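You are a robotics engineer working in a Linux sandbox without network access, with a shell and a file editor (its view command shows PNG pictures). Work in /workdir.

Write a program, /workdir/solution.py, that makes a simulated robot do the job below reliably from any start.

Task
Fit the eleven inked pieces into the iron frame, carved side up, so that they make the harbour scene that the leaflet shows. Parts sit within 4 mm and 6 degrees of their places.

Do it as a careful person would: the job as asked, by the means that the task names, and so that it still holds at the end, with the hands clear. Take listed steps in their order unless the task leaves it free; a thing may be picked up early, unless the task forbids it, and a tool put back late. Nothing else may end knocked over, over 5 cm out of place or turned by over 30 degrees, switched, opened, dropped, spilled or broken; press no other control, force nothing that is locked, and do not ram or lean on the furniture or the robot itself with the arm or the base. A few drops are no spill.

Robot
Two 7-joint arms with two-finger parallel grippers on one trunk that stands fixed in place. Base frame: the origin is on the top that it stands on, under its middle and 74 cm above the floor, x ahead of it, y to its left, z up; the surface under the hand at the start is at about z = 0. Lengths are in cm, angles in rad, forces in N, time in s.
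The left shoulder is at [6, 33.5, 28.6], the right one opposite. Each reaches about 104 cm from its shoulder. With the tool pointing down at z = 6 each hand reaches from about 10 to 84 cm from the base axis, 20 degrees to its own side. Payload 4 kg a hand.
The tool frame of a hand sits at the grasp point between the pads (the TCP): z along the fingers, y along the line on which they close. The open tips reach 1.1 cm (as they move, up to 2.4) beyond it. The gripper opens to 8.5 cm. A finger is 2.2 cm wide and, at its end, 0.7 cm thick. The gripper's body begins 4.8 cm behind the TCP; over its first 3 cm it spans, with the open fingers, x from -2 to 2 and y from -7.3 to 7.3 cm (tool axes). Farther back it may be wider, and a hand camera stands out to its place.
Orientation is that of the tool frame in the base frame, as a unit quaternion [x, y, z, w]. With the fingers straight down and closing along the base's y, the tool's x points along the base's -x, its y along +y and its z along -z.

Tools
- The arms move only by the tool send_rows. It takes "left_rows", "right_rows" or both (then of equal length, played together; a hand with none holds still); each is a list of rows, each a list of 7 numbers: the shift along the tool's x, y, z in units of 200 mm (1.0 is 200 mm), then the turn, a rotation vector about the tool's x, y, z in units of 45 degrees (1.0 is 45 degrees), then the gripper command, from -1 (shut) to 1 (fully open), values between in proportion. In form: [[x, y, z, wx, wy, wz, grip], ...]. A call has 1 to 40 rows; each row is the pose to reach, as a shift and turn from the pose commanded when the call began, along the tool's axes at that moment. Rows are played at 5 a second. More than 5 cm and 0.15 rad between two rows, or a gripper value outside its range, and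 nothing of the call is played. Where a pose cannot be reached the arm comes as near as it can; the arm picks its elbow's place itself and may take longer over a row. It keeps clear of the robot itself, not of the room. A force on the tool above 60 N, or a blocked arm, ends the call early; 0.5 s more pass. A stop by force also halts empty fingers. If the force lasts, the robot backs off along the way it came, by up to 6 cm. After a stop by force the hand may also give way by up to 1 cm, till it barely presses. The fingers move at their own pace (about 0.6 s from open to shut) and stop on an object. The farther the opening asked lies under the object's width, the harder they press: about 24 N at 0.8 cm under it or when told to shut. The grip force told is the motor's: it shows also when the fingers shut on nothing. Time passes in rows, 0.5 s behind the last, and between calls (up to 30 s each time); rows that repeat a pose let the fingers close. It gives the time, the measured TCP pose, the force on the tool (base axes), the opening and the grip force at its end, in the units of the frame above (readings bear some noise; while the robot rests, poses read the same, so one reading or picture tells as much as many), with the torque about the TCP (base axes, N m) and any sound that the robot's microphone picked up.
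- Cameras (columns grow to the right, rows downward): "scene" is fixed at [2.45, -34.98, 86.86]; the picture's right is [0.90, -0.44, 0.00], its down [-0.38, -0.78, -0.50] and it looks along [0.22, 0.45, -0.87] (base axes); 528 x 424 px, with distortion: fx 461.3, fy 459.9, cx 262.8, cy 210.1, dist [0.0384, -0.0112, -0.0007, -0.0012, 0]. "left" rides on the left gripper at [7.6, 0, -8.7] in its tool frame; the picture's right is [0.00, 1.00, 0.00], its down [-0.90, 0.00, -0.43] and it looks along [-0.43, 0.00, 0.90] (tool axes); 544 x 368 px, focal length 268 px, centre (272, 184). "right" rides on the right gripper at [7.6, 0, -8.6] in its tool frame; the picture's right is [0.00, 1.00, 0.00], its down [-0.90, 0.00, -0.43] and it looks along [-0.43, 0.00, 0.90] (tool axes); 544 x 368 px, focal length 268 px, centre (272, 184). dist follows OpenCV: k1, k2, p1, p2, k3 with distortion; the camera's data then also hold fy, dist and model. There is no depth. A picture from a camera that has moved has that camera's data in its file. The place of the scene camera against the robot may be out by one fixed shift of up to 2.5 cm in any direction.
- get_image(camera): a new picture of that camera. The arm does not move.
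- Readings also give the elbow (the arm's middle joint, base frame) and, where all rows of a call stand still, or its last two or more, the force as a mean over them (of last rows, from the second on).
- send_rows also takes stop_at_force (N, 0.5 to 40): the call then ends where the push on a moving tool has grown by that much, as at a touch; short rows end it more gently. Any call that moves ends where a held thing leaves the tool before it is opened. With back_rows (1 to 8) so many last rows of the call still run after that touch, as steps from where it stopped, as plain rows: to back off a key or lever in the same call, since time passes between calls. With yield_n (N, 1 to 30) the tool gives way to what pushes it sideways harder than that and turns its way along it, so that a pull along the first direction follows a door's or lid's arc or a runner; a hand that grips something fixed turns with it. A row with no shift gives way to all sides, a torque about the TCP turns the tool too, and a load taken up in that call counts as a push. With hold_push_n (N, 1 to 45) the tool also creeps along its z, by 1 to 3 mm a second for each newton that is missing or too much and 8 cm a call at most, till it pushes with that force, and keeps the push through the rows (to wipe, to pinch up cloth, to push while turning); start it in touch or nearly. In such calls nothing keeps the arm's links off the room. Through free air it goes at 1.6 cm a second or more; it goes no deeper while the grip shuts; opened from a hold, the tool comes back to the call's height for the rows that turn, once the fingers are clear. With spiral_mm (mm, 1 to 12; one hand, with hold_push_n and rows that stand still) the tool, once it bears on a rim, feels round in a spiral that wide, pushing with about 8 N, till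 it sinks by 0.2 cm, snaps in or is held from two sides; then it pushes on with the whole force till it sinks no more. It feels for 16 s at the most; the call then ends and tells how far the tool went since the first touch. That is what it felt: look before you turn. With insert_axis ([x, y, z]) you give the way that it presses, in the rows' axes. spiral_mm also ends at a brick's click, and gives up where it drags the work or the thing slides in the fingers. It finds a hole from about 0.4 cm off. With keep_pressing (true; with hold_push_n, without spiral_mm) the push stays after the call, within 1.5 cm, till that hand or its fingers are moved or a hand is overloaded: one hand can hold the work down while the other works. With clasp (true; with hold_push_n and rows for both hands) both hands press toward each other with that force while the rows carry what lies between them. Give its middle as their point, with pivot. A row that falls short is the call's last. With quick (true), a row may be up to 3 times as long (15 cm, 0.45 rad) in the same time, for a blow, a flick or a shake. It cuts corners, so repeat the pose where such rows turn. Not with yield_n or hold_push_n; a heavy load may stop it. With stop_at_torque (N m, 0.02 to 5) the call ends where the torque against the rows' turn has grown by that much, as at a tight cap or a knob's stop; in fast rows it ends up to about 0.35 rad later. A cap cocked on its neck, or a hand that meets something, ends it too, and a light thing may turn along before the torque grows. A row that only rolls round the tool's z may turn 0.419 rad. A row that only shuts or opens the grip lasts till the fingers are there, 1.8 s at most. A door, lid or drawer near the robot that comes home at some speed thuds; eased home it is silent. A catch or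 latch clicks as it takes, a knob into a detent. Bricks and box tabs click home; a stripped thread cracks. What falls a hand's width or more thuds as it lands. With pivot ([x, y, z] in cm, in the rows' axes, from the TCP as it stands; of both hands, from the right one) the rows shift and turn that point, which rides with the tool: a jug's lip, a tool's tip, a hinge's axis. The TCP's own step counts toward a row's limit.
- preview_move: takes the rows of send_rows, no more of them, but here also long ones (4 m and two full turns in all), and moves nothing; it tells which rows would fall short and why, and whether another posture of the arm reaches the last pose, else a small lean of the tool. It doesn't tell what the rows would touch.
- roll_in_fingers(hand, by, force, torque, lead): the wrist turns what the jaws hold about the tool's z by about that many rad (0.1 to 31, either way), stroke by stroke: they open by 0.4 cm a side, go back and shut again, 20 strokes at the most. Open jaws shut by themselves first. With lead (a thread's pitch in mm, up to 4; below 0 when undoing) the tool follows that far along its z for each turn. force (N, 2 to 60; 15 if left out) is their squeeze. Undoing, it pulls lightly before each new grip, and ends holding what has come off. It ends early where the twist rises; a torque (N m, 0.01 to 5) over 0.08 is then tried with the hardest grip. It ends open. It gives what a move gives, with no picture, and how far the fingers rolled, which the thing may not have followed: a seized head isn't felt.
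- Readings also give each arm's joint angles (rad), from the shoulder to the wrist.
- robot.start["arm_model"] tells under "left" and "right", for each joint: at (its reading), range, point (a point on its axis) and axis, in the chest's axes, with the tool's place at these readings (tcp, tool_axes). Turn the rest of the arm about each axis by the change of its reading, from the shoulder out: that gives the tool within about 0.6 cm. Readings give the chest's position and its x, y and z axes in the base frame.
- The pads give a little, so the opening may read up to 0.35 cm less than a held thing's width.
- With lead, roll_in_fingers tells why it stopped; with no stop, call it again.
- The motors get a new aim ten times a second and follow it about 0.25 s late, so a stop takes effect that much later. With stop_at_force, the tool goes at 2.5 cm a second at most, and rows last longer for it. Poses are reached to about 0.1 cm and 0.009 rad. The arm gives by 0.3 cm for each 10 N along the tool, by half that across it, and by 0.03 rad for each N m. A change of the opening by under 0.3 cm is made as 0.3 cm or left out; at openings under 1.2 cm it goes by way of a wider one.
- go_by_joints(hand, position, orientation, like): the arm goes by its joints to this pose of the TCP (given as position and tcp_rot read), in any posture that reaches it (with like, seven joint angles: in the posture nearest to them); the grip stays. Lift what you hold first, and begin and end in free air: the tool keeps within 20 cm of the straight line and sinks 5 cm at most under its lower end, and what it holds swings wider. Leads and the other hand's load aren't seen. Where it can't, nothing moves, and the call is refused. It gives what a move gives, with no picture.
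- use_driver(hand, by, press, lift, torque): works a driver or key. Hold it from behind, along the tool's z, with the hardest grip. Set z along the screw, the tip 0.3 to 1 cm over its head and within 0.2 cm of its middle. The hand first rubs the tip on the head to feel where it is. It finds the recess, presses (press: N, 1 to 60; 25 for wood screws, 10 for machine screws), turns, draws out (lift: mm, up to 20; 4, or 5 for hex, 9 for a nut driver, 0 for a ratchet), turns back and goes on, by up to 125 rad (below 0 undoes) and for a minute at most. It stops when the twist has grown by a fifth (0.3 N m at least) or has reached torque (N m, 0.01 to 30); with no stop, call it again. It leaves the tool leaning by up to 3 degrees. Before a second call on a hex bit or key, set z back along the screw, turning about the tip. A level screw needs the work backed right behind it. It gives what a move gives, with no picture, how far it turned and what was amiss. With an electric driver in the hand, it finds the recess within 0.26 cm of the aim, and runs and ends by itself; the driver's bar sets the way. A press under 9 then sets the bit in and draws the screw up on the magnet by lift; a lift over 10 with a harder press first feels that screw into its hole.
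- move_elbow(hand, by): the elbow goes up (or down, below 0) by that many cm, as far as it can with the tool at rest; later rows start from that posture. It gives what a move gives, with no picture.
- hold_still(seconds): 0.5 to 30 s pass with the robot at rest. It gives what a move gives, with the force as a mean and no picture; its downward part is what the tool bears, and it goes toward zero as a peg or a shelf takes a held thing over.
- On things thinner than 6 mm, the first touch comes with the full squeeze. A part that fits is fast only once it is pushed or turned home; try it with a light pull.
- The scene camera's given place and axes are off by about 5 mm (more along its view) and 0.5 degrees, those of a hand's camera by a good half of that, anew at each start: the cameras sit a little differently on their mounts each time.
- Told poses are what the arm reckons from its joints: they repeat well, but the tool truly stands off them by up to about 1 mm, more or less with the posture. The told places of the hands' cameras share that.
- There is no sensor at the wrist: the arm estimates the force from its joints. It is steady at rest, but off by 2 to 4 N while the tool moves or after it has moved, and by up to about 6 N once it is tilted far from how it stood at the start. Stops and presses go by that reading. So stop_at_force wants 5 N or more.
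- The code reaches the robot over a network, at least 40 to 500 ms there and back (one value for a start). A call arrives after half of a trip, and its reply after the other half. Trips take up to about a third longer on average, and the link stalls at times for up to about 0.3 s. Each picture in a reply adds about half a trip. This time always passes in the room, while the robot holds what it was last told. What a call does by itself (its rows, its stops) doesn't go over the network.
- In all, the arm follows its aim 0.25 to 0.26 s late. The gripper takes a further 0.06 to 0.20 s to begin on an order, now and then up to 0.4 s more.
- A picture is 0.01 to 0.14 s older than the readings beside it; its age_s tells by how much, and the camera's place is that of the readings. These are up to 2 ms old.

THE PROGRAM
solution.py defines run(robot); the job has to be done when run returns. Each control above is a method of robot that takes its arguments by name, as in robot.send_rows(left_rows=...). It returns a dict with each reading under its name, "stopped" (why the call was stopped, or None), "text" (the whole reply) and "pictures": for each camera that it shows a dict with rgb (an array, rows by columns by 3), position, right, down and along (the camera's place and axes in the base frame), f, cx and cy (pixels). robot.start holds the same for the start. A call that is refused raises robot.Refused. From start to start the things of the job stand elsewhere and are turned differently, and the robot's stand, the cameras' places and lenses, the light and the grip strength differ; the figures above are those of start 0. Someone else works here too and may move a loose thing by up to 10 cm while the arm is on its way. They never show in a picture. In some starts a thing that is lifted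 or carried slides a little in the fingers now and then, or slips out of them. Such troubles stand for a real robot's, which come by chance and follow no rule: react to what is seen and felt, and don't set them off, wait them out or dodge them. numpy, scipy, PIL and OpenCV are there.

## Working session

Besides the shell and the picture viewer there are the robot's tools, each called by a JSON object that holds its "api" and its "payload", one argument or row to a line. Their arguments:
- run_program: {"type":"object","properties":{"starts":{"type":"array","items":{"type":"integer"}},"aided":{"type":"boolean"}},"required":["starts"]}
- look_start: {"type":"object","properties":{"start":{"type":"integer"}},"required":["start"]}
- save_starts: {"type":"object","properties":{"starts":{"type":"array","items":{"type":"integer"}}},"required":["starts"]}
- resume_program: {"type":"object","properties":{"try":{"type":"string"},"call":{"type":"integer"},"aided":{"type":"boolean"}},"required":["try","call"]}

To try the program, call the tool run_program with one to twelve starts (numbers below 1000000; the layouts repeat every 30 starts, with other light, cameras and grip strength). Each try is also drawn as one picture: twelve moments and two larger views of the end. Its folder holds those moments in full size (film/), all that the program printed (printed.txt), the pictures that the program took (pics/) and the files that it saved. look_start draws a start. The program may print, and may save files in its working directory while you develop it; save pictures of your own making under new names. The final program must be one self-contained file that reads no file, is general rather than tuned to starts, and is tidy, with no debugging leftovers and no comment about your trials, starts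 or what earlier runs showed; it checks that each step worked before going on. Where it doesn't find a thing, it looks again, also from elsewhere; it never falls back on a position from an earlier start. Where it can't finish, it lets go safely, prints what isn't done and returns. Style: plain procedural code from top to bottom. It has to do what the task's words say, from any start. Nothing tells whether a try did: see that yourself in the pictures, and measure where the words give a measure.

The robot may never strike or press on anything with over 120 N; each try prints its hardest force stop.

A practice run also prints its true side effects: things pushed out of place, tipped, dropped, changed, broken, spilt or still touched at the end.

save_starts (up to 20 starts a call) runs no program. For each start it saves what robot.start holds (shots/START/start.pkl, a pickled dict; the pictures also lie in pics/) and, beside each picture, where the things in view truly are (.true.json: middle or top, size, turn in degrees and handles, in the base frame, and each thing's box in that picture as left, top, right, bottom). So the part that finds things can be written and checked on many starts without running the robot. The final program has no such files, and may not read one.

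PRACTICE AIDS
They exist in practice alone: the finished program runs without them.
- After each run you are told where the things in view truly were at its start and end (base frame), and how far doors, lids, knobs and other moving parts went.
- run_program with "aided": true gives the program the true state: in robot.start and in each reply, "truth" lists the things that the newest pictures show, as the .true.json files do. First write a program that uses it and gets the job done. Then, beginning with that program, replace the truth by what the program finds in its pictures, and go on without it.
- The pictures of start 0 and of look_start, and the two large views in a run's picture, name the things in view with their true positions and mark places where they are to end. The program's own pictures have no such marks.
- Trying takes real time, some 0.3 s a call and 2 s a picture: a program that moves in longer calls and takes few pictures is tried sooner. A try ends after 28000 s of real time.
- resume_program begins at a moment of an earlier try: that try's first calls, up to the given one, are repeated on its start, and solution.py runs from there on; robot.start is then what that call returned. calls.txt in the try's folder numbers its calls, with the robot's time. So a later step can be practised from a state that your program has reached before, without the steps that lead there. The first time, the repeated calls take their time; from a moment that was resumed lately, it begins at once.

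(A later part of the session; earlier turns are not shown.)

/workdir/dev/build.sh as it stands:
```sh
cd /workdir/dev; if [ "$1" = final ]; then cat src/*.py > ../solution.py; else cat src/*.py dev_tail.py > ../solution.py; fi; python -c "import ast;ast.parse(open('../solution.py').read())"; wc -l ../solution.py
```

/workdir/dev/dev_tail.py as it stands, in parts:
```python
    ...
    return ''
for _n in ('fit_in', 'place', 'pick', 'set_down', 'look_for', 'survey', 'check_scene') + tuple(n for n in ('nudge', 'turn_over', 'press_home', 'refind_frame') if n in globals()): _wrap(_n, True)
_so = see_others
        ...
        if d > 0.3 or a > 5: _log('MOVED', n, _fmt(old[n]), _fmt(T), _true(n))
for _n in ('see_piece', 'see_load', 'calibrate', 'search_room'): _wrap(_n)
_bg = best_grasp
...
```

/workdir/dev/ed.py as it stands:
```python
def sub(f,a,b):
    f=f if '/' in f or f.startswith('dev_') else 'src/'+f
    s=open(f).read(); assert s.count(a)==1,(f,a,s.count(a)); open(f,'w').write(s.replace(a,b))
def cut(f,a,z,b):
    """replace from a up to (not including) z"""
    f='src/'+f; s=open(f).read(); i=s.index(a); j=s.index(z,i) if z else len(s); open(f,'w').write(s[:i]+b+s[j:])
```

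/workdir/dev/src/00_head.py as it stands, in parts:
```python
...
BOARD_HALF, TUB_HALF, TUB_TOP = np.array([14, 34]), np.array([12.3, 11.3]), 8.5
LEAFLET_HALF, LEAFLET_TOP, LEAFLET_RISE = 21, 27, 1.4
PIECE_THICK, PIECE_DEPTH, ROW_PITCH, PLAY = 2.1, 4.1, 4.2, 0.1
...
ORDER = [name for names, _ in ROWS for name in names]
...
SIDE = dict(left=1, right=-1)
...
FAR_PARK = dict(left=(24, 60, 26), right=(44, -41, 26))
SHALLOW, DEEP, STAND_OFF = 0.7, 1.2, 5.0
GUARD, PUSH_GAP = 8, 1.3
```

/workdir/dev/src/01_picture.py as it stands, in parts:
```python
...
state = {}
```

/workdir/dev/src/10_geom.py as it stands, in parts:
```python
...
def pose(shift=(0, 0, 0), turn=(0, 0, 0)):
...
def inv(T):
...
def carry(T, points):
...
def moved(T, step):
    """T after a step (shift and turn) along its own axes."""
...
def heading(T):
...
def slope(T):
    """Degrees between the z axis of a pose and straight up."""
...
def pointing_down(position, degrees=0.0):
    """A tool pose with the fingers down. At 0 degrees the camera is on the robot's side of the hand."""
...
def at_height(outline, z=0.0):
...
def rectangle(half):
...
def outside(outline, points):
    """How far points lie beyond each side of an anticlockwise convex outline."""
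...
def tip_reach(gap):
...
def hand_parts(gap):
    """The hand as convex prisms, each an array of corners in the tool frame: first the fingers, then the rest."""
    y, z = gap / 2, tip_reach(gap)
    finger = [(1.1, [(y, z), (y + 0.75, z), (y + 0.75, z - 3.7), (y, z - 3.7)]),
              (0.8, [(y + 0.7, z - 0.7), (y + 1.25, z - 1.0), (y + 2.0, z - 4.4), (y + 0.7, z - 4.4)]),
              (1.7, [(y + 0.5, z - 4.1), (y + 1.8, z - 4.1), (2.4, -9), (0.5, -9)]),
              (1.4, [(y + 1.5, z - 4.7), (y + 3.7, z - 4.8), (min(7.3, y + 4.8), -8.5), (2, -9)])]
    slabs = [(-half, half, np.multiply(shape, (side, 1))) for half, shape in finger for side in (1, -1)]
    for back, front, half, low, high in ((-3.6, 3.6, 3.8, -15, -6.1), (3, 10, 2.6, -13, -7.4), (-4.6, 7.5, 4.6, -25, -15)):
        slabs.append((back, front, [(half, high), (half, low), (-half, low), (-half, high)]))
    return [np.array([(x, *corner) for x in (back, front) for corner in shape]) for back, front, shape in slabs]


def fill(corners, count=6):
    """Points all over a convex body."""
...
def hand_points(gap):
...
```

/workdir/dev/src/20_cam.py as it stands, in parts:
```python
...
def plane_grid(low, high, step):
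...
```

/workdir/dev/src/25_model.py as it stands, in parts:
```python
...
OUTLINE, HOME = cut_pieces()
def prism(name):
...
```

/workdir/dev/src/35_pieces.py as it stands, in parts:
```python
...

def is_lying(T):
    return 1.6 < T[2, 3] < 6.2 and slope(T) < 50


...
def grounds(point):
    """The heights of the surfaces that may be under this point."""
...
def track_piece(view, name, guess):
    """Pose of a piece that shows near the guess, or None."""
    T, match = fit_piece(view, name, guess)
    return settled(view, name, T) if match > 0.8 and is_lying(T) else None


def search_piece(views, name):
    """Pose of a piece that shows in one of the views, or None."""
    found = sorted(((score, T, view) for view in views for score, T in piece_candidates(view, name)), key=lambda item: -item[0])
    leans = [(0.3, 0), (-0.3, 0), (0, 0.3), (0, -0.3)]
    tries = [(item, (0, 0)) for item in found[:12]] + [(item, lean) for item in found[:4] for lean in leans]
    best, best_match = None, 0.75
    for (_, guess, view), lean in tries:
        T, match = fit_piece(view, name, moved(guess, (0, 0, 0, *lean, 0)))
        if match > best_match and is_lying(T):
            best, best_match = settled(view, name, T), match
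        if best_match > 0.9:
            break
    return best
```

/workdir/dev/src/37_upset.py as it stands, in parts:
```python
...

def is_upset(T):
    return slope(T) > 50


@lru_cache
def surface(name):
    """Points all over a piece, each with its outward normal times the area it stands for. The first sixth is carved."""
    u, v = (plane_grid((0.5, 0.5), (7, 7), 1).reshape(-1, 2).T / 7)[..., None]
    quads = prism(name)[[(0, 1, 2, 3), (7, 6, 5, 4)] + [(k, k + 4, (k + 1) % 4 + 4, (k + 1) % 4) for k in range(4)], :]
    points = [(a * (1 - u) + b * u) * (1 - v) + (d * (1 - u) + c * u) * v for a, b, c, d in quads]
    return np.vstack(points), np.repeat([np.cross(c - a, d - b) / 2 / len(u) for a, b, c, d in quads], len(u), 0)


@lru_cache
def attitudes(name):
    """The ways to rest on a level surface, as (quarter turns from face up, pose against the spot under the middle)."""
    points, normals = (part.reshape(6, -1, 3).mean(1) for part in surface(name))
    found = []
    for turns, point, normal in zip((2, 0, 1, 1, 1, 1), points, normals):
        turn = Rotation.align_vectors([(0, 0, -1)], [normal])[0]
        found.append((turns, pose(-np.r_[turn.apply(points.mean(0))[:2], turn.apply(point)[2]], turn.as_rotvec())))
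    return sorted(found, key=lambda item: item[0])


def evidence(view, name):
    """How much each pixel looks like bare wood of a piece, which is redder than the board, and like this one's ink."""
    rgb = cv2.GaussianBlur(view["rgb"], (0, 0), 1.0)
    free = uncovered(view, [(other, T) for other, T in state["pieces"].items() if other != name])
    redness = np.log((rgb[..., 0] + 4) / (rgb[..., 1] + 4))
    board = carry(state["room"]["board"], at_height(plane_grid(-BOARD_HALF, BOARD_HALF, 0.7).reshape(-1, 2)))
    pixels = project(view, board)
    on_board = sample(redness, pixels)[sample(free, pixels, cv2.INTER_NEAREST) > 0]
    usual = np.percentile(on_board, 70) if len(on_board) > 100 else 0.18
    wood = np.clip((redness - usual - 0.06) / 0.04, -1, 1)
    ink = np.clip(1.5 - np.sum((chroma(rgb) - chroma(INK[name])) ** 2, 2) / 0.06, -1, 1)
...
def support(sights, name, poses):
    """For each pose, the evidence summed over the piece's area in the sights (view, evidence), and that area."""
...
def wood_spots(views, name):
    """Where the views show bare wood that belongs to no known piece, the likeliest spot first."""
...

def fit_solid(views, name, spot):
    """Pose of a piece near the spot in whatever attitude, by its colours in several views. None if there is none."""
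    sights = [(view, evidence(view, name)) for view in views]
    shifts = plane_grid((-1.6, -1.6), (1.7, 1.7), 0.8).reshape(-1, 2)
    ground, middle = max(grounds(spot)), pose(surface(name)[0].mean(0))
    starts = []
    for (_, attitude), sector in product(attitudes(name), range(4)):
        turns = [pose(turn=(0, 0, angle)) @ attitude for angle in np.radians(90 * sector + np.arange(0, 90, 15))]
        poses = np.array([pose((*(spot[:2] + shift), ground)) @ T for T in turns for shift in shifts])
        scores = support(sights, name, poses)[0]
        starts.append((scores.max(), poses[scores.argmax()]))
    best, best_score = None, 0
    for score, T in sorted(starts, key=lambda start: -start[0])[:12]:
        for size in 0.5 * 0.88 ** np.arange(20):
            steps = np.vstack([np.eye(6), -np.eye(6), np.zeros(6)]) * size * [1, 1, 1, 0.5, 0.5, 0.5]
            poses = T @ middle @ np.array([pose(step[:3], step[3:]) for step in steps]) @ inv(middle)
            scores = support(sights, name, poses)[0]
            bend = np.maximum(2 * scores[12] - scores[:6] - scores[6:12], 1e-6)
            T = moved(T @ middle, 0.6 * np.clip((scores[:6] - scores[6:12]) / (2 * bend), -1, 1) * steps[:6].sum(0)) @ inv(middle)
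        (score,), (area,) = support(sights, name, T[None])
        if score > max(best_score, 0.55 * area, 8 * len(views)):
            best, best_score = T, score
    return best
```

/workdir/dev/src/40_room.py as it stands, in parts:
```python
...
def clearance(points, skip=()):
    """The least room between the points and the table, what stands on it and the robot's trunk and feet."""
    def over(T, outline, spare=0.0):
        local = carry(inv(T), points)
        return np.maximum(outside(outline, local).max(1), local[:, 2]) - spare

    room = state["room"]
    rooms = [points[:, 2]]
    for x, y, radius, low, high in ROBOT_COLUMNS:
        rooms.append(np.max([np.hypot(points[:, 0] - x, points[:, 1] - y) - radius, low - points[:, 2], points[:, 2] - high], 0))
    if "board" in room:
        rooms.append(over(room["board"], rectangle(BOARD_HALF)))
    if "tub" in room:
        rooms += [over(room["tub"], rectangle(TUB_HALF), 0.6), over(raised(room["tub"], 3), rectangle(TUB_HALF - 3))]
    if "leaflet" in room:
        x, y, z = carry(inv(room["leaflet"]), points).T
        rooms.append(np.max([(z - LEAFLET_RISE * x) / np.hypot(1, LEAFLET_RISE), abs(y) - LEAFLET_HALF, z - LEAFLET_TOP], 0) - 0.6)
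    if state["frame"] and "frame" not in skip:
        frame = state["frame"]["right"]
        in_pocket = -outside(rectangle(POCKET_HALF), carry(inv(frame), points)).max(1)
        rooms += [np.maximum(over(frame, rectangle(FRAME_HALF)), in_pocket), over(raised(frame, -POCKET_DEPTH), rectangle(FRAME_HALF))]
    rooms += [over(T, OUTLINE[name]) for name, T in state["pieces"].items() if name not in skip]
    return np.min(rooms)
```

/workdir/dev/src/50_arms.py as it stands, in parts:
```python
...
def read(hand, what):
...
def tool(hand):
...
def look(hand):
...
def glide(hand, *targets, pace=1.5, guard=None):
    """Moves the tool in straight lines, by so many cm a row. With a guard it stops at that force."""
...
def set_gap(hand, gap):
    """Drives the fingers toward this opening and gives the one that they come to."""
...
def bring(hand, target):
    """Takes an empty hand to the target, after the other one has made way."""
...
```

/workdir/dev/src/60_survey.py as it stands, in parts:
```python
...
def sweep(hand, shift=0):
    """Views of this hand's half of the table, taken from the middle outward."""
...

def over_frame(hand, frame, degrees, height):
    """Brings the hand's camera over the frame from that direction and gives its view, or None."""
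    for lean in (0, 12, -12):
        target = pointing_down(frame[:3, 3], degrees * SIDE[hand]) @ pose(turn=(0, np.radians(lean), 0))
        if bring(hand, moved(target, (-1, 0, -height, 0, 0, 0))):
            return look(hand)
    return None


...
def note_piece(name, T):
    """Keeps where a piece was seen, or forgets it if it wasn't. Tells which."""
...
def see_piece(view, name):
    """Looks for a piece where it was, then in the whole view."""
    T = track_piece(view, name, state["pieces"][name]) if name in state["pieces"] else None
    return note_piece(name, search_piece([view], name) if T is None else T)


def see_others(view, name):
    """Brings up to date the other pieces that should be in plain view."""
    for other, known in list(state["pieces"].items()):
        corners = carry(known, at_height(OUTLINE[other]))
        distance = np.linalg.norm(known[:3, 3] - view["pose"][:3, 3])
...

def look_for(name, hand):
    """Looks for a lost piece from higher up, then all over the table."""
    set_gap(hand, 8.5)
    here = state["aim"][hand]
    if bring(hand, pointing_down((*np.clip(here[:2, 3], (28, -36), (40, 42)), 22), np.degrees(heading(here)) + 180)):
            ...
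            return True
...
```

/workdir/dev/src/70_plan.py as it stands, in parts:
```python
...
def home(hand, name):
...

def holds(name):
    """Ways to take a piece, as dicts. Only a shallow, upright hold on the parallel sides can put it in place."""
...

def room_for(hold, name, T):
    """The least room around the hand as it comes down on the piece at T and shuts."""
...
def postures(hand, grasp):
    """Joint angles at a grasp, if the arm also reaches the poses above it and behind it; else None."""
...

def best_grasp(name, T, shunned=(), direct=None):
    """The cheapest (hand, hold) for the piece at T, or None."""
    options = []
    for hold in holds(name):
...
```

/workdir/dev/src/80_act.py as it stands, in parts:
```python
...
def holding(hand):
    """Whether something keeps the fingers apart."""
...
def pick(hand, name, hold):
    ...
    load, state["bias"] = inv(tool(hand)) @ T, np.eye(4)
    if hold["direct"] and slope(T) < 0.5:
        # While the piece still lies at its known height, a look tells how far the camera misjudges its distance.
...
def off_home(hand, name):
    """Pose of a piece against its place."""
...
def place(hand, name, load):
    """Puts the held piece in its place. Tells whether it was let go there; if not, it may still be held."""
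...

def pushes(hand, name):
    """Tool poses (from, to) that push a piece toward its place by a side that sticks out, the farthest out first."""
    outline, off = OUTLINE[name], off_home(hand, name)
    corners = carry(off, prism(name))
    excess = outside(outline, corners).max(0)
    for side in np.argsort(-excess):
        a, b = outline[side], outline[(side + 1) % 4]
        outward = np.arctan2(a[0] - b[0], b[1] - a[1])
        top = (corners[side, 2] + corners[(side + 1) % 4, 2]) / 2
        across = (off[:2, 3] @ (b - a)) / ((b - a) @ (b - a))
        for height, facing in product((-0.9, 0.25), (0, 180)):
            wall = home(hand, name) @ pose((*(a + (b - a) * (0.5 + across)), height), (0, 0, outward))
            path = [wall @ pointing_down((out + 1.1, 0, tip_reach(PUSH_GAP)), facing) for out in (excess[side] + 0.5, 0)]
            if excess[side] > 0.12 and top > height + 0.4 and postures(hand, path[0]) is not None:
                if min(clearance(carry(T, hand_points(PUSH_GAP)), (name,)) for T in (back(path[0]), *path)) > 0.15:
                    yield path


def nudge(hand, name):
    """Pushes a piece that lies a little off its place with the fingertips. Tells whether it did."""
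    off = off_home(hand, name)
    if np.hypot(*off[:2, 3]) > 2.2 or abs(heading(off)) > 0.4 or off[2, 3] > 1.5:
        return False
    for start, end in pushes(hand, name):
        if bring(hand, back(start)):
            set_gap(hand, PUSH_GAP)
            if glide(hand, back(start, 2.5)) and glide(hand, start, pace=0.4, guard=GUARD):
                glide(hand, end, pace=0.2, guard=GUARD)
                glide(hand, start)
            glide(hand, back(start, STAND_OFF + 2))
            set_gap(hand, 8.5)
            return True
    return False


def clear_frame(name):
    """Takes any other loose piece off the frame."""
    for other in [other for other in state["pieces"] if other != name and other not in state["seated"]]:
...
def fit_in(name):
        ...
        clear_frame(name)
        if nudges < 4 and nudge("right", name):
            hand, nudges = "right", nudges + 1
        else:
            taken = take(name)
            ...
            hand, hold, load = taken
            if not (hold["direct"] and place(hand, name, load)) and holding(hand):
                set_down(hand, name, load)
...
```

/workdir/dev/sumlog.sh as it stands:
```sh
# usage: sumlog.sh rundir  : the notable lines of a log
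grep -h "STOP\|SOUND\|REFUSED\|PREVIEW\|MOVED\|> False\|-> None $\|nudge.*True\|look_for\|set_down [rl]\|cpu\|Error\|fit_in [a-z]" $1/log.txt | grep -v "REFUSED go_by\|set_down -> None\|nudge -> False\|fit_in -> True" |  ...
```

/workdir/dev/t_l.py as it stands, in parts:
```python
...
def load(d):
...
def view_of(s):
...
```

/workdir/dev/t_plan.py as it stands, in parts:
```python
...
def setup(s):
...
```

```bash
cd /workdir/dev; cp -r src src_011; cat > e1.py <<'EOF'
from ed import *
cut('37_upset.py','def fit_solid',None,'''def climb(sights, name, T, level):
    """The best supported pose near T, with its support and area. If level, it only slides and turns on its ground."""
    sizes = np.array([1, 1, 0, 0, 0, 0.5] if level else [1, 1, 1, 0.5, 0.5, 0.5]) / 2
    for _ in range(20):
        middle = pose(carry(T, surface(name)[0].mean(0)))
        steps = np.vstack([np.diag(sizes), -np.diag(sizes), np.zeros(6)])
        scores = support(sights, name, np.array([moved(middle, step) for step in steps]) @ inv(middle) @ T)[0]
        bend = np.maximum(2 * scores[12] - scores[:6] - scores[6:12], 1e-6)
        T = moved(middle, 0.6 * np.clip((scores[:6] - scores[6:12]) / (2 * bend), -1, 1) * sizes) @ inv(middle) @ T
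        sizes *= 0.88
    return T, *np.ravel(support(sights, name, T[None]))


def track_solid(view, name, guess):
    """Pose of a tumbled piece that shows near the guess, or None."""
    T, score, area = climb([(view, evidence(view, name))], name, guess, True)
    return T if score > max(0.5 * area, 6) else None


def search_solid(views, name, spot):
    """Pose of a piece near the spot in whatever attitude, by its colours in several views. None if there is none."""
    sights = [(view, evidence(view, name)) for view in views]
    shifts = plane_grid((-1.6, -1.6), (1.7, 1.7), 0.8).reshape(-1, 2)
    starts = []
    for (_, attitude), ground, sector in product(attitudes(name), grounds(spot), range(4)):
        turns = [pose(turn=(0, 0, angle)) @ attitude for angle in np.radians(90 * sector + np.arange(0, 90, 15))]
        poses = np.array([pose((*(spot[:2] + shift), ground)) @ T for T in turns for shift in shifts])
        scores = support(sights, name, poses)[0]
        starts.append((scores.max(), poses[scores.argmax()]))
    best, best_score = None, 8 * len(views)
    for (_, start), level in product(sorted(starts, key=lambda start: -start[0])[:12], (True, False)):
        T, score, area = climb(sights, name, start, level)
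        score *= 1 if level else 0.93
        if score > max(best_score, 0.55 * area):
            best, best_score = T, score
    return best
''')
sub('35_pieces.py','''def is_lying(T):
    return 1.6 < T[2, 3] < 6.2 and slope(T) < 50
''','''def is_upset(T):
    return slope(T) > 50
''')
sub('35_pieces.py','if match > 0.8 and is_lying(T) else None','if match > 0.8 and 1.6 < T[2, 3] < 6.2 else None')
sub('35_pieces.py','if match > best_match and is_lying(T):','if match > best_match and 1.6 < T[2, 3] < 6.2 and not is_upset(T):')
sub('37_upset.py','''def is_upset(T):
    return slope(T) > 50


''','')

# looking
sub('60_survey.py','''def over_frame(hand, frame, degrees, height):
    """Brings the hand's camera over the frame from that direction and gives its view, or None."""
    for lean in (0, 12, -12):
        target = pointing_down(frame[:3, 3], degrees * SIDE[hand]) @ pose(turn=(0, np.radians(lean), 0))
''','''def look_at(hand, T, degrees, height, leans=(0, 12, -12)):
    """Brings the hand's camera over a thing from that direction and gives its view, or None."""
    for lean in leans:
        target = pointing_down(T[:3, 3], degrees * SIDE[hand]) @ pose(turn=(0, np.radians(lean), 0))
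''')
for f in ('60_survey.py','80_act.py'):
    s=open('src/'+f).read().replace('over_frame(','look_at('); open('src/'+f,'w').write(s)
sub('60_survey.py','''    """Looks for a piece where it was, then in the whole view."""
    T = track_piece(view, name, state["pieces"][name]) if name in state["pieces"] else None
    return note_piece(name, search_piece([view], name) if T is None else T)
''','''    """Looks for a piece where it was, then in the whole view."""
    known = state["pieces"].get(name)
    T = None if known is None else track_piece(view, name, known)
    if T is None:
        T = search_piece([view], name)
    if T is None and known is not None and is_upset(known):
        T = track_solid(view, name, known)
    return note_piece(name, T)
''')
cut('60_survey.py','def look_for',None,'''def inspect(name, spot):
    """Looks closely from several sides at a spot where the piece may lie in any attitude. Tells whether it does."""
    views = []
    for hand, degrees in product(sorted(SIDE, key=lambda side: -SIDE[side] * spot[1]), (60, 180, 300, 120, 240)):
        if len(views) < 3:
            views += filter(None, [look_at(hand, pose(spot), degrees, 9, (-20, 0, 20))])
    T = search_piece(views, name)
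    if T is None and len(views) > 1:
        T = search_solid(views, name, spot)
        for view in views if T is not None else ():
            if (exact := track_piece(view, name, T)) is not None:
                return note_piece(name, exact)
    return note_piece(name, T)


def look_for(name, hand):
    """Looks for a lost piece from higher up, then all over the table, then wherever bare wood shows."""
    set_gap(hand, 8.5)
    here = state["aim"][hand]
    if bring(hand, pointing_down((*np.clip(here[:2, 3], (28, -36), (40, 42)), 22), np.degrees(heading(here)) + 180)):
        if see_piece(look(hand), name):
            return True
    for shift in (0, -6, 4):
        views = []
        for side in sorted(SIDE, key=lambda side: side != hand):
            set_gap(side, 8.5)
            views += sweep(side, shift)
            if note_piece(name, search_piece(views, name)):
                return True
        for other in ORDER:
            if other != name and other not in state["seated"]:
                T = search_piece(views, other)
                if T is not None or not is_upset(state["pieces"].get(other, np.eye(4))):
                    note_piece(other, T)
        if any(inspect(name, spot) for spot in wood_spots(views, name)[:3]):
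            return True
    return False
''')

# planner
cut('70_plan.py','def holds','def room_for','''@lru_cache
def holds(name):
    """Ways to take a piece by two opposite sides, from its carved face or from its back, the cheapest first.

    "regrasps" tells how often it must be set down after such a hold. Only a shallow, upright hold on the parallel
    sides can put it in place, and between two holds it can be turned over by a quarter at the most.
    """
    left_top, left_bottom, right_bottom, right_top = OUTLINE[name][:, 0]
    slant = np.arctan((left_top - left_bottom + right_top - right_bottom) / 2 / PIECE_DEPTH)
    points, found = fill(prism(name), 25), []
    for under, turn in product((0, 1), (0, 180, 90, 270)):
        across = turn % 180 > 0
        side = pose((OUTLINE[name][:, 0].mean(), 0, -PIECE_THICK * under), (0, 0, -slant * across))
        ways = list(product([DEEP], (0, 12, -12, 24, -24, 36, 48, 60, 78, 96), (0, 12, -12)))
        for depth, lean, tilt in ways + ([] if across or under else [(SHALLOW, 0, 0), (SHALLOW - 0.25, 0, 0)]):
            sine = np.sin(np.radians(lean))
            tips = side @ pose(turn=(np.pi * under, 0, 0)) @ pointing_down((0, 0, 0), turn)
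            tips = moved(tips, (0.7 * sine, 0, depth - 0.65 * abs(sine), 0, 0, 0))
            x, y, z = carry(inv(moved(tips, (0, 0, 0, 0, np.radians(lean), 0))), points).T
            between = y[(abs(x) < 1.1) & (z < 0)]
            width = np.ptp(between)
            tips = moved(tips, (0, between.min() + width / 2, 0, np.radians(tilt), 0, 0)) @ pose(turn=(0, np.radians(lean), 0))
            regrasps = 0 if depth < DEEP else 3 - (lean >= 48) if under else 1 + (lean > 60)
            cost = 4 * (SHALLOW - depth) if depth < DEEP else 10 * regrasps + 2 * across + abs(lean - 3) / 12 + abs(tilt) / 4
            found.append(dict(key=(under, turn, depth, lean, tilt), tool=back(tips, tip_reach(width)), width=width, cost=cost,
                              regrasps=regrasps, gap=round(min(width + (1.4, 1.6, 2.4, 2.4)[regrasps], 8.5), 1)))
    return sorted(found, key=lambda hold: hold["cost"])


''')
cut('70_plan.py','def best_grasp',None,'''def effort(hand, name, T, hold):
    """How awkward a hold on the piece at T is for this arm; infinite if it can't do it."""
    def strain(angles):
        return 4 * max(0.0, abs(angles[3] - 1.6) - 0.7)

    angles = postures(hand, T @ hold["tool"])
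    if angles is None:
        return np.inf
    total = 0.2 * np.abs(angles - read(hand, "joint angles")).max() + strain(angles)
    if hold["regrasps"]:
        return total
    placing = home(hand, name) @ hold["tool"]
    there = postures(hand, placing)
    if there is None or clearance(carry(placing, hand_points(PIECE_DEPTH + 0.7)), ("frame", *ORDER)) < 0.3:
        return np.inf
    return total + 0.5 * np.abs(there - angles).max() + strain(there)


def best_grasp(name, T, shunned=(), regrasps=3):
    """The cheapest (hand, hold) for the piece at T with so many regrasps at the most, or None."""
    best, best_cost = None, np.inf
    for hold in holds(name):
        if hold["cost"] < best_cost and hold["regrasps"] <= regrasps and slope(T @ hold["tool"]) > STEEPEST:
            room = room_for(hold, name, T)
            for hand in SIDE:
                cost = hold["cost"] + 6 * max(0.0, 0.6 - room)
                if room > 0.08 and cost < best_cost and (hand, hold["key"]) not in shunned:
                    cost += effort(hand, name, T, hold)
                    if cost < best_cost:
                        best, best_cost = (hand, hold), cost
    return best


def resting_places(hand, name, load):
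    """Poses on the open board to leave the held piece in and go on from: as far face up as can be, the nearest first."""
    now = tool(hand) @ load
    spots = carry(state["room"]["board"], at_height(plane_grid(4 - BOARD_HALF, BOARD_HALF - 3.9, 2).reshape(-1, 2)))
    disc = np.array([(r * np.cos(a), r * np.sin(a), 0.9) for r in (0, 2.5, 4.8) for a in np.arange(0, 6.28, 0.4)])
    towards = (now[:3, 3] + state["frame"][hand][:3, 3]) / 2
    spots = sorted((spot for spot in spots if clearance(spot + disc, (name,)) > 0.85),
                   key=lambda spot: np.linalg.norm(spot - towards))
    width = float(read(hand, "finger_gap"))
    hold = dict(tool=inv(load), width=width, gap=round(width + 1.2, 1))
    for turns, attitude in attitudes(name):
        grasp = attitude @ hold["tool"]
        if slope(grasp) < STEEPEST - 6 or carry(grasp, hand_points(hold["gap"]))[:, 2].min() < 0.15:
            continue
        angle = heading(tool(hand) @ pose(turn=(0, 0, np.pi / 2))) - heading(grasp @ pose(turn=(0, 0, np.pi / 2)))
        for spot in spots[:80]:
            for turn in (0, 45, -45, 90, -90, 135, -135, 180):
                T = pose(spot, (0, 0, angle + np.radians(turn))) @ attitude
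                if room_for(hold, name, T) > 0.15 and postures(hand, T @ hold["tool"]) is not None:
                    if best_grasp(name, T, regrasps=turns):
                        yield T
                        break
''')
sub('00_head.py','SHALLOW, DEEP, STAND_OFF = 0.7, 1.2, 5.0','SHALLOW, DEEP, STAND_OFF, STEEPEST = 0.7, 1.2, 5.0, 116')
sub('00_head.py','GUARD, PUSH_GAP = 8, 1.3','GUARD = 8')
sub('80_act.py','if hold["direct"] and slope(T) < 0.5:','if not hold["regrasps"] and slope(T) < 0.5:')
sub('80_act.py','if not (hold["direct"] and place(hand, name, load)) and holding(hand):','if (hold["regrasps"] or not place(hand, name, load)) and holding(hand):')
sub('10_geom.py','''    for back, front, half, low, high in ((-3.6, 3.6, 3.8, -15, -6.1), (3, 10, 2.6, -13, -7.4), (-4.6, 7.5, 4.6, -25, -15)):
''','''    body, camera = (-3.6, 3.6, 3.8, -15, -6.1), (3, 10, 2.6, -13, -7.4)
    flange, wrist = (-4.6, 7.5, 4.6, -25, -15), (-4.6, 4.6, 5, -37, -25)
    for back, front, half, low, high in (body, camera, flange, wrist):
''')
sub('40_room.py','''        rooms.append(over(room["board"], rectangle(BOARD_HALF)))
''','''        rooms += [over(room["board"], rectangle(BOARD_HALF)),
                  room["board"][0, 3] + BACK_WALL - points[:, 0], points[:, 1] - room["board"][1, 3] + SIDE_WALL]
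''')
sub('00_head.py','LEAFLET_HALF, LEAFLET_TOP','BACK_WALL, SIDE_WALL = 35, 63\nLEAFLET_HALF, LEAFLET_TOP')
sub('dev_tail.py','''def best_grasp(name, T, shunned=(), direct=None):
    r = _bg(name, T, shunned, direct)
    if direct is None:''','''def best_grasp(name, T, shunned=(), regrasps=None):
    r = _bg(name, T, shunned, 3 if regrasps is None else regrasps)
    if regrasps is None:''')
sub('dev_tail.py',"('nudge', 'turn_over', 'press_home', 'refind_frame')","('nudge', 'inspect')")
sub('dev_tail.py',"('see_piece', 'see_load', 'calibrate', 'search_room')","('see_piece', 'see_load', 'calibrate', 'search_room', 'search_solid', 'track_solid', 'wood_spots')")
EOF
python e1.py; grep -n "PUSH_GAP" src/*; python --version; head -20 t_frame.py | cut -c1-200
```

```text
src/80_act.py:177:            path = [wall @ pointing_down((out + 1.1, 0, tip_reach(PUSH_GAP)), facing) for out in (excess[side] + 0.5, 0)]
src/80_act.py:179:                if min(clearance(carry(T, hand_points(PUSH_GAP)), (name,)) for T in (back(path[0]), *path)) > 0.15:
src/80_act.py:190:            set_gap(hand, PUSH_GAP)
Python 3.13.15
import glob,pickle,time,sys
exec(''.join(open(f).read() for f in sorted(glob.glob('src/*.py'))))
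np.set_printoptions(precision=3,suppress=True,linewidth=170)
def mk(s):
    r=s['read'];h=s['hand']
    return make_view(s['pic'],h,pose(r[h+'_position'],Rotation.from_quat(r[h+'_tcp_rot']).as_rotvec()),r[h+'_finger_gap'])
if __name__=='__main__':
  cal={}
  for d in sorted(glob.glob('../runs/00[67]_*')):
    S=pickle.load(open(d+'/snaps.pkl','rb'))
    state['mount']={'left':np.zeros(6),'right':np.zeros(6)}
    tr=[t for s in S for t in s['truth'] if t['name']=='iron frame'][0]
    t=time.time()
    V=[mk(s) for s in S if s['tag']=='survey'] or [mk(s) for s in S if s['tag']=='frame'][:3]
    F=search_frame(V)
    print(d,tr['centre'],tr['yaw'],F[:3,3],np.degrees(heading(F)),round(time.time()-t,1))
    for h in('right','left'):
        V=[mk(s) for s in S if s['tag']=='frame' and s['hand']==h]
        F2,q=fit_mount(V,F)
        print('  ',h,len(V),state['mount'][h][:3],np.degrees(state['mount'][h][3:]),F2[:3,3],np.degrees(heading(F2)).round(2),slope(F2).round(2),q.round(2))
```

```bash
cd /workdir/dev; cat > e2.py <<'EOF'
from ed import *
cut('80_act.py','def pushes','def clear_frame','''def pushes(hand, name):
    """Tool poses (from, to) that push a piece toward its place by a side that sticks out, the farthest out first."""
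    outline, off = OUTLINE[name], off_home(hand, name)
    corners = carry(off, prism(name))
    excess = outside(outline, corners).max(0)
    for side in np.argsort(-excess):
        a, b = outline[side], outline[(side + 1) % 4]
        along = (b - a) / np.linalg.norm(b - a)
        top = (corners[side, 2] + corners[(side + 1) % 4, 2]) / 2
        for height, aside, facing in product((-0.9, 0.25), (0, 0.6, -0.6), (0, 180)):
            spot = (a + b) / 2 + along * (off[:2, 3] @ along + aside)
            wall = home(hand, name) @ pose((*spot, height), (0, 0, np.arctan2(-along[0], along[1])))
            path = [wall @ pointing_down((out + 1.1, 0, tip_reach(0)), facing) for out in (excess[side] + 0.5, 0)]
            if excess[side] > 0.12 and top > height + 0.4:
                room = min(clearance(carry(T, hand_points(0)), (name,)) for T in (back(path[0]), *path))
                if room > 0.12 and postures(hand, path[0]) is not None:
                    yield path


def nudge(hand, name):
    """Pushes a piece that lies a little off its place with the shut fingers. Tells whether it did."""
    off = off_home(hand, name)
    if np.hypot(*off[:2, 3]) > 2.2 or abs(heading(off)) > 0.4 or off[2, 3] > 1.5 or slope(off) > 35:
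        return False
    for start, end in pushes(hand, name):
        if bring(hand, back(start)):
            set_gap(hand, 0)
            if glide(hand, back(start, 2.5)) and glide(hand, start, pace=0.4, guard=GUARD):
                glide(hand, end, pace=0.2, guard=GUARD)
                glide(hand, start)
            glide(hand, back(start, STAND_OFF + 2))
            set_gap(hand, 8.5)
            return True
    return False


''')
EOF
python e2.py; sh sumlog.sh ../runs/011_start19 150 | tail -42; grep -n "wave" ../runs/011_start19/log.txt | head -20 | cut -c1-220
```

```text
1065.3 STOP call 608 send_rows stopped in row 5 (right hand): the force on the tool changed by as much as was asked; the commanded pose now lies on th
1066.8 glide right <21.17 3.30 4.81 h-0.1 s-0.1> -> False 
1070.0 nudge -> True 
1074.5 STOP call 615 send_rows stopped in row 7 (right hand): the force on the tool changed by as much as was asked; the commanded pose now lies on th
1076.6 glide right <21.19 3.34 4.81 h-0.1 s-0.1> -> False 
1079.8 nudge -> True 
1084.4 STOP call 622 send_rows stopped in row 7 (right hand): the force on the tool changed by as much as was asked; the commanded pose now lies on th
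1086.5 glide right <21.22 3.36 4.81 h-0.1 s-0.1> -> False 
1089.9 nudge -> True 
1094.6 STOP call 629 send_rows stopped in row 7 (right hand): the force on the tool changed by as much as was asked; the commanded pose now lies on th
1096.7 glide right <21.23 3.34 4.81 h-0.1 s-0.1> -> False 
1100.1 nudge -> True 
1104.6 MOVED tower <30.20 4.36 3.38 h-90.1 s0.2> <30.15 3.78 3.40 h-90.2 s0.0> ([30.1, 3.8, 2.4], -90.0, 0)
1111.3 set_down right pebble <-0.07 -0.26 0.95 h84.1 s-0.2>
1150.2 see_piece view fish -> False 
1157.8 see_piece view fish -> False 
1168.8 see_piece view fish -> False 
1168.8 fit_in wave
1168.8 fit_in -> False 
1168.8 fit_in fish
1168.8 look_for fish right
1172.7 see_piece view fish -> False 
1225.1 look_for -> False 
1225.1 fit_in -> False 
1225.1 fit_in pebble
1225.1 fit_in -> False 
1236.2 see_piece view fish -> False 
1243.0 see_piece view fish -> False 
1253.9 see_piece view fish -> False 
1253.9 fit_in wave
1253.9 fit_in -> False 
1253.9 fit_in fish
1253.9 look_for fish right
1257.9 see_piece view fish -> False 
1310.1 look_for -> False 
1310.1 fit_in -> False 
1310.1 fit_in pebble
1310.1 fit_in -> False 
1321.3 see_piece view fish -> False 
1328.0 see_piece view fish -> False 
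1338.9 see_piece view fish -> False 
1343.8 cpu 188.548268931
26: 161.2  survey -> True {board<32.40 9.00 0.90 h0.0 s0.0> tub<42.20 -41.20 8.50 h-90.0 s0.0> leaflet<49.40 9.00 0.20 h0.0 s0.0>}{cloud<44.41 -13.71 3.00 h105.7 s0.0> gull<13.93 17.92 2.10 h69.9 s0.0> sun<11.52 -6.25 2.
198: 499.9  fit_in wave
199: 499.9    nudge right wave
201: 499.9    best_grasp wave <42.72 46.22 2.81 h132.6 s3.0> 0 -> (left (0, 0.7, 0, 0))
203: 509.7    see_piece view wave -> True <42.89 46.52 2.10 h132.1 s0.0> true ([42.9, 46.5, 1.1], 132.0, 0)
204: 509.7    pick left wave (0, 0.7, 0, 0)
206: 514.3      see_load view wave <0.04 -0.02 1.46 h180.0 s-0.1> -> <0.05 -0.03 1.37 h-179.6 s-0.5> delta <-0.01 -0.02 0.09 h-0.4 s0.4> err [-0.02 -0.02 -0.04] truemid [ 0.06 -0.01  2.46] tilt 0
208: 516.5    place left wave <-0.03 -0.03 1.46 h-179.6 s-0.1>
210: 527.1      travel left <25.62 10.85 8.90 h90.3 s-0.1> (wave <-0.03 -0.03 1.46 h-179.6 s-0.1>) -> False 
213: 527.1    see_piece view wave -> True <25.73 9.86 3.40 h-90.3 s0.0> true ([25.7, 10.0, 2.4], -90.0, 0) OFF <1.37 -0.09 -0.04 h-0.1 s0.2>
214: 527.1    nudge right wave
217: 560.1    see_piece view wave -> True <25.89 10.04 3.40 h-90.6 s0.0> true ([25.8, 10.0, 2.4], -90.0, 0) OFF <1.15 0.03 -0.01 h-0.4 s0.2>
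218: 560.1    nudge right wave
220: 560.1    best_grasp wave <25.89 10.04 3.40 h-90.6 s0.0> 0 -> None
221: 560.1    nudge right wave
223: 560.1    best_grasp wave <25.89 10.04 3.40 h-90.6 s0.0> 0 -> None
226: 560.1    best_grasp wave <25.89 10.04 3.40 h-90.6 s0.0> 0 -> None
242: 597.4    best_grasp wave <25.89 10.04 3.40 h-90.6 s0.0> 0 -> None
267: 629.2    best_grasp wave <25.89 10.04 3.40 h-90.6 s0.0> 0 -> None
292: 653.8    best_grasp wave <25.89 10.04 3.40 h-90.6 s0.0> 0 -> None
```

```bash
cd /workdir/dev; sed -n 208,219p ../runs/011_start19/log.txt | cut -c1-170; cat > t_n.py <<'EOF'
from t_l import *
from t_plan import setup
setup(19)
S=load('../runs/011_start19')
import re
idx=[int(m) for m in re.findall(r'527.1 +#\d+ picture (\d+)',open('../runs/011_start19/log.txt').read())][0]
v=view_of(S[idx]); state['reading']=S[idx]['read']; see_piece(v,'wave')
for h in SIDE:
    print(h,[ (carry(inv(home(h,'wave')),p[0][:3,3]).round(2).tolist()) for p in pushes(h,'wave')])
# all pieces, offsets
setup(0); state['pieces']={}
for n in ORDER:
    o=[]
    for dx,dy,a in ((1.3,0,0),(.5,0,0),(2,0,0),(.6,-.8,0),(.2,-.5,0),(1,-.6,.2),(1,-.6,-.2),(1.5,-1.5,0)):
        state['pieces'][n]=moved(home('right',n),(dx,dy,0,0,0,a))
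        o.append(len(list(pushes('right',n))))
    print(n,o); state['pieces'][n]=home('right',n)
EOF
python t_n.py; time python t_plan.py 0 1 3 9 10 11 12 13 24 25 18
```

```text
 516.5    place left wave <-0.03 -0.03 1.46 h-179.6 s-0.1>
 516.5      STOP call 216 go_by_joints stopped (left hand): the held thing left the tool; the commanded pose is now the measured one
 527.1      travel left <25.62 10.85 8.90 h90.3 s-0.1> (wave <-0.03 -0.03 1.46 h-179.6 s-0.1>) -> False 
 527.1    place -> False 
 527.1    #217 picture 61 left
 527.1    see_piece view wave -> True <25.73 9.86 3.40 h-90.3 s0.0> true ([25.7, 10.0, 2.4], -90.0, 0) OFF <1.37 -0.09 -0.04 h-0.1 s0.2>
 527.1    nudge right wave
 560.1    nudge -> True 
 560.1    #227 picture 62 right
 560.1    see_piece view wave -> True <25.89 10.04 3.40 h-90.6 s0.0> true ([25.8, 10.0, 2.4], -90.0, 0) OFF <1.15 0.03 -0.01 h-0.4 s0.2>
 560.1    nudge right wave
 560.1    nudge -> False 
left [[5.04, 0.25, 1.5], [5.04, 0.25, 1.5], [5.16, -0.34, 1.5], [5.16, -0.34, 1.5]]
right [[5.0, 0.21, 1.5], [5.0, 0.21, 1.5], [5.12, -0.37, 1.5], [5.12, -0.37, 1.5], [1.33, -3.77, 1.5], [1.33, -3.77, 1.5], [1.93, -3.77, 1.5], [1.93, -3.77, 1.5], [0.73, -3.77, 1.5], [0.73, -3.77, 1.5]]
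cloud [6, 6, 6, 12, 6, 12, 12, 12]
gull [6, 6, 6, 12, 12, 12, 12, 12]
sun [6, 6, 6, 12, 6, 12, 12, 12]
ray [6, 6, 6, 12, 12, 12, 12, 12]
hill [6, 6, 4, 12, 12, 12, 12, 12]
boat [4, 4, 4, 12, 6, 12, 12, 12]
tower [6, 6, 6, 12, 12, 12, 12, 12]
reed [4, 6, 4, 12, 12, 12, 12, 12]
wave [4, 4, 4, 12, 6, 12, 12, 12]
fish [6, 6, 4, 12, 12, 12, 12, 12]
pebble [6, 6, 6, 12, 12, 12, 12, 12]Traceback (most recent call last):
  File "/workdir/dev/t_plan.py", line 25, in <module>
    if not c or not c[1]['direct']: o.append(f"{n}{T[:2,3].round()} {c and (c[0][0],c[1]['key'],round(float(room_for(c[1],n,T)),1))}")
                    ~~~~^^^^^^^^^^
KeyError: 'direct'

real	0m0.536s
user	0m0.698s
sys	0m0.040s
```

```bash
cd /workdir/dev; cat > e3.py <<'EOF'
from ed import *
cut('70_plan.py','@lru_cache\ndef holds','def room_for','''@lru_cache
def holds(name):
    """Ways to take a piece by two opposite sides, from its carved face or from its back, the cheapest first.

    "regrasps" tells how often it must be set down after such a hold. Only a shallow, upright hold on the parallel
    sides can put it in place, and between two holds it can be turned over by a quarter at the most.
    """
    left_top, left_bottom, right_bottom, right_top = OUTLINE[name][:, 0]
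    slant = np.arctan((left_top - left_bottom + right_top - right_bottom) / 2 / PIECE_DEPTH)
    ways = [(SHALLOW, 0, 0, 1.4), (SHALLOW - 0.25, 0, 0, 1.4), (SHALLOW, 0, 0, 0.8),
            *product([DEEP], (0, 12, -12, 24, -24, 36, 48, 60, 78, 96), (0, 12, -12), [1.6])]
    points, found = fill(prism(name), 25), []
    for key in product((False, True), (0, 180, 90, 270), ways):
        under, turn, (depth, lean, tilt, spare) = key
        across, sine = turn % 180 > 0, np.sin(np.radians(lean))
        tips = pose((OUTLINE[name][:, 0].mean(), 0, -PIECE_THICK * under), (0, 0, -slant * across))
        tips = tips @ pose(turn=(np.pi * under, 0, 0)) @ pointing_down((0, 0, 0.65 * abs(sine) - depth), turn)
        tips, leaning = moved(tips, (0.7 * sine, 0, 0, 0, 0, 0)), pose(turn=(0, np.radians(lean), 0))
        x, y, z = carry(inv(tips @ leaning), points).T
        between = y[(abs(x) < 1.1) & (z < 0)]
        width = np.ptp(between)
        tips = moved(tips, (0, between.min() + width / 2, 0, np.radians(tilt), 0, 0)) @ leaning
        regrasps = 3 - (lean >= 48) if under else 2 if lean > 60 else int(across or depth == DEEP)
        cost = 10 * regrasps + 2 * across + abs(lean - 3) / 12 + abs(tilt) / 4 + 4 * (DEEP - depth) + 4 * (1.6 - spare)
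        found.append(dict(key=key, tool=back(tips, tip_reach(width)), width=width, regrasps=regrasps, cost=cost,
                          gap=round(min(width + spare + 0.8 * (regrasps > 1), 8.5), 1)))
    return sorted(found, key=lambda hold: hold["cost"])


''')
sub('80_act.py','''        if nudges < 4 and nudge("right", name):
            hand, nudges = "right", nudges + 1
''','''        pusher = next((side for side in ("right", "left") if nudges < 4 and nudge(side, name)), None)
        if pusher:
            hand, nudges = pusher, nudges + 1
''')
EOF
python e3.py; sed -i "s/not c\[1\]\['direct'\]/c[1]['regrasps'] or c[1]['key'][2]!=(.7,0,0,1.4)/" t_plan.py; time python t_plan.py $(seq 0 29)
```

```text
0 rrllrrrrllr 1
1 lr?lrrlrlll gull[10. 24.] ('r', (False, 0, (1.2, 24, 0, 1.6)), 0.6) hill[21. 41.] ('r', (False, 180, (1.2, 12, 0, 1.6)), 0.9) 1
2 rlllrrrrlrr gull[28. 12.] ('l', (False, 180, (0.44999999999999996, 0, 0, 1.4)), 0.6) fish[ 27. -38.] ('r', (False, 0, (1.2, 12, 0, 1.6)), 0.7) 1
3 rr?llrlrlll hill[28. 41.] ('l', (False, 180, (1.2, -12, 0, 1.6)), 0.9) boat[ 46. -19.] ('r', (False, 90, (1.2, 0, 0, 1.6)), 0.7) 1
4 rl?lrrrrlrr fish[ 22. -34.] ('r', (False, 180, (1.2, 36, 0, 1.6)), 0.6) 1
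5 lrrlrrrrlll 1
6 rrrlrrrrlll hill[23. 26.] ('r', (False, 180, (1.2, -12, 0, 1.6)), 0.7) 1
7 rrlrrlrrlll 1
8 rrrlrrlrlll 1
9 rr?lrrlrlrl boat[ 45. -34.] ('r', (False, 90, (1.2, 0, 0, 1.6)), 0.7) fish[ 30. -38.] ('r', (False, 180, (1.2, 0, -12, 1.6)), 0.4) 2
10 rrrllrlrllr hill[28. 36.] ('l', (False, 180, (1.2, -12, 0, 1.6)), 0.9) boat[ 44. -24.] ('r', (False, 270, (1.2, 0, 0, 1.6)), 0.7) 1
11 lrllrrlrlll boat[ 42. -24.] ('r', (False, 270, (1.2, 0, 0, 1.6)), 0.7) 1
12 lrlllrrrlll gull[22. 24.] ('r', (False, 0, (1.2, 12, 0, 1.6)), 0.4) hill[25. 39.] ('l', (False, 180, (1.2, -24, 0, 1.6)), 0.8) boat[ 42. -18.] ('r', (False, 270, (1.2, 0, 0, 1.6)), 0.7) 2
13 rrrrrrlrlrr sun[10.  4.] ('r', (False, 270, (1.2, -12, 0, 1.6)), 0.9) fish[ 15. -27.] ('r', (False, 180, (1.2, 48, 0, 1.6)), 0.6) 1
14 rrllrrrrlll ray[52. 30.] ('l', (False, 180, (0.7, 0, 0, 0.8)), 0.1) hill[23. 28.] ('r', (False, 180, (1.2, -12, 0, 1.6)), 0.7) 1
15 lrlrrrlrlll fish[ 21. -30.] ('l', (False, 180, (1.2, -12, 0, 1.6)), 0.9) 1
16 rrllrrlrlll 1
17 rrrllllrlll gull[22. 26.] ('r', (False, 180, (1.2, 12, 0, 1.6)), 0.4) hill[28. 36.] ('l', (False, 180, (1.2, -12, 0, 1.6)), 0.9) fish[ 28. -26.] ('l', (False, 0, (1.2, 36, 0, 1.6)), 0.6) 2
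18 rrllrrlllll sun[10. -4.] ('l', (False, 0, (1.2, 24, 0, 1.6)), 0.8) fish[ 22. -30.] ('l', (False, 180, (1.2, 12, 12, 1.6)), 0.6) 1
19 lrllrrlrlll fish[ 13. -24.] ('l', (False, 180, (1.2, -12, 0, 1.6)), 0.6) 1
20 rrllrlrrllr gull[12. 24.] ('r', (False, 180, (1.2, -12, 0, 1.6)), 0.9) hill[17. 36.] ('r', (False, 0, (1.2, -24, 0, 1.6)), 0.8) 1
21 rrlllrlrllr gull[17. 23.] ('r', (False, 180, (1.2, 12, 0, 1.6)), 0.7) hill[28. 35.] ('l', (False, 180, (1.2, 12, 0, 1.6)), 0.9) wave[33. 46.] ('l', (False, 180, (1.2, 0, 0, 1.6)), 0.7) 1
22 rrrlrrlrl?l 1
23 lrllrrlrlll gull[14. 26.] ('r', (False, 0, (1.2, -12, 0, 1.6)), 0.9) boat[ 33. -23.] ('r', (False, 270, (1.2, 0, 0, 1.6)), 0.8) 1
24 lrrllrlrllr gull[12. 26.] ('r', (False, 180, (1.2, -12, 0, 1.6)), 0.9) sun[10.  0.] ('r', (False, 0, (1.2, 24, 0, 1.6)), 0.6) ray[30. 40.] ('l', (False, 0, (1.2, 12, 0, 1.6)), 0.9) hill[17. 34.] ('l', (False, 0, (1.2, 48, 0, 1.6)), 0.5) fish[ 17. -22.] ('l', (False, 0, (1.2, 12, 0, 1.6)), 0.8) 2
25 lrlrrrrrllr hill[17. 23.] ('r', (False, 0, (1.2, -12, 0, 1.6)), 0.8) boat[ 32. -33.] ('r', (False, 90, (1.2, 12, 0, 1.6)), 0.9) 1
26 rrllrrlrllr hill[23. 37.] ('r', (False, 180, (1.2, 12, 0, 1.6)), 0.6) 1
27 lr?lrrrllll fish[ 17. -26.] ('l', (False, 180, (1.2, 24, 0, 1.6)), 0.8) 1
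28 lrlrrrrrllr fish[ 30. -42.] ('l', (False, 180, (1.2, 36, 0, 1.6)), 0.7) 1
29 rrllrrlrlll 1
real	0m36.733s
user	0m36.492s
sys	0m0.086s
```

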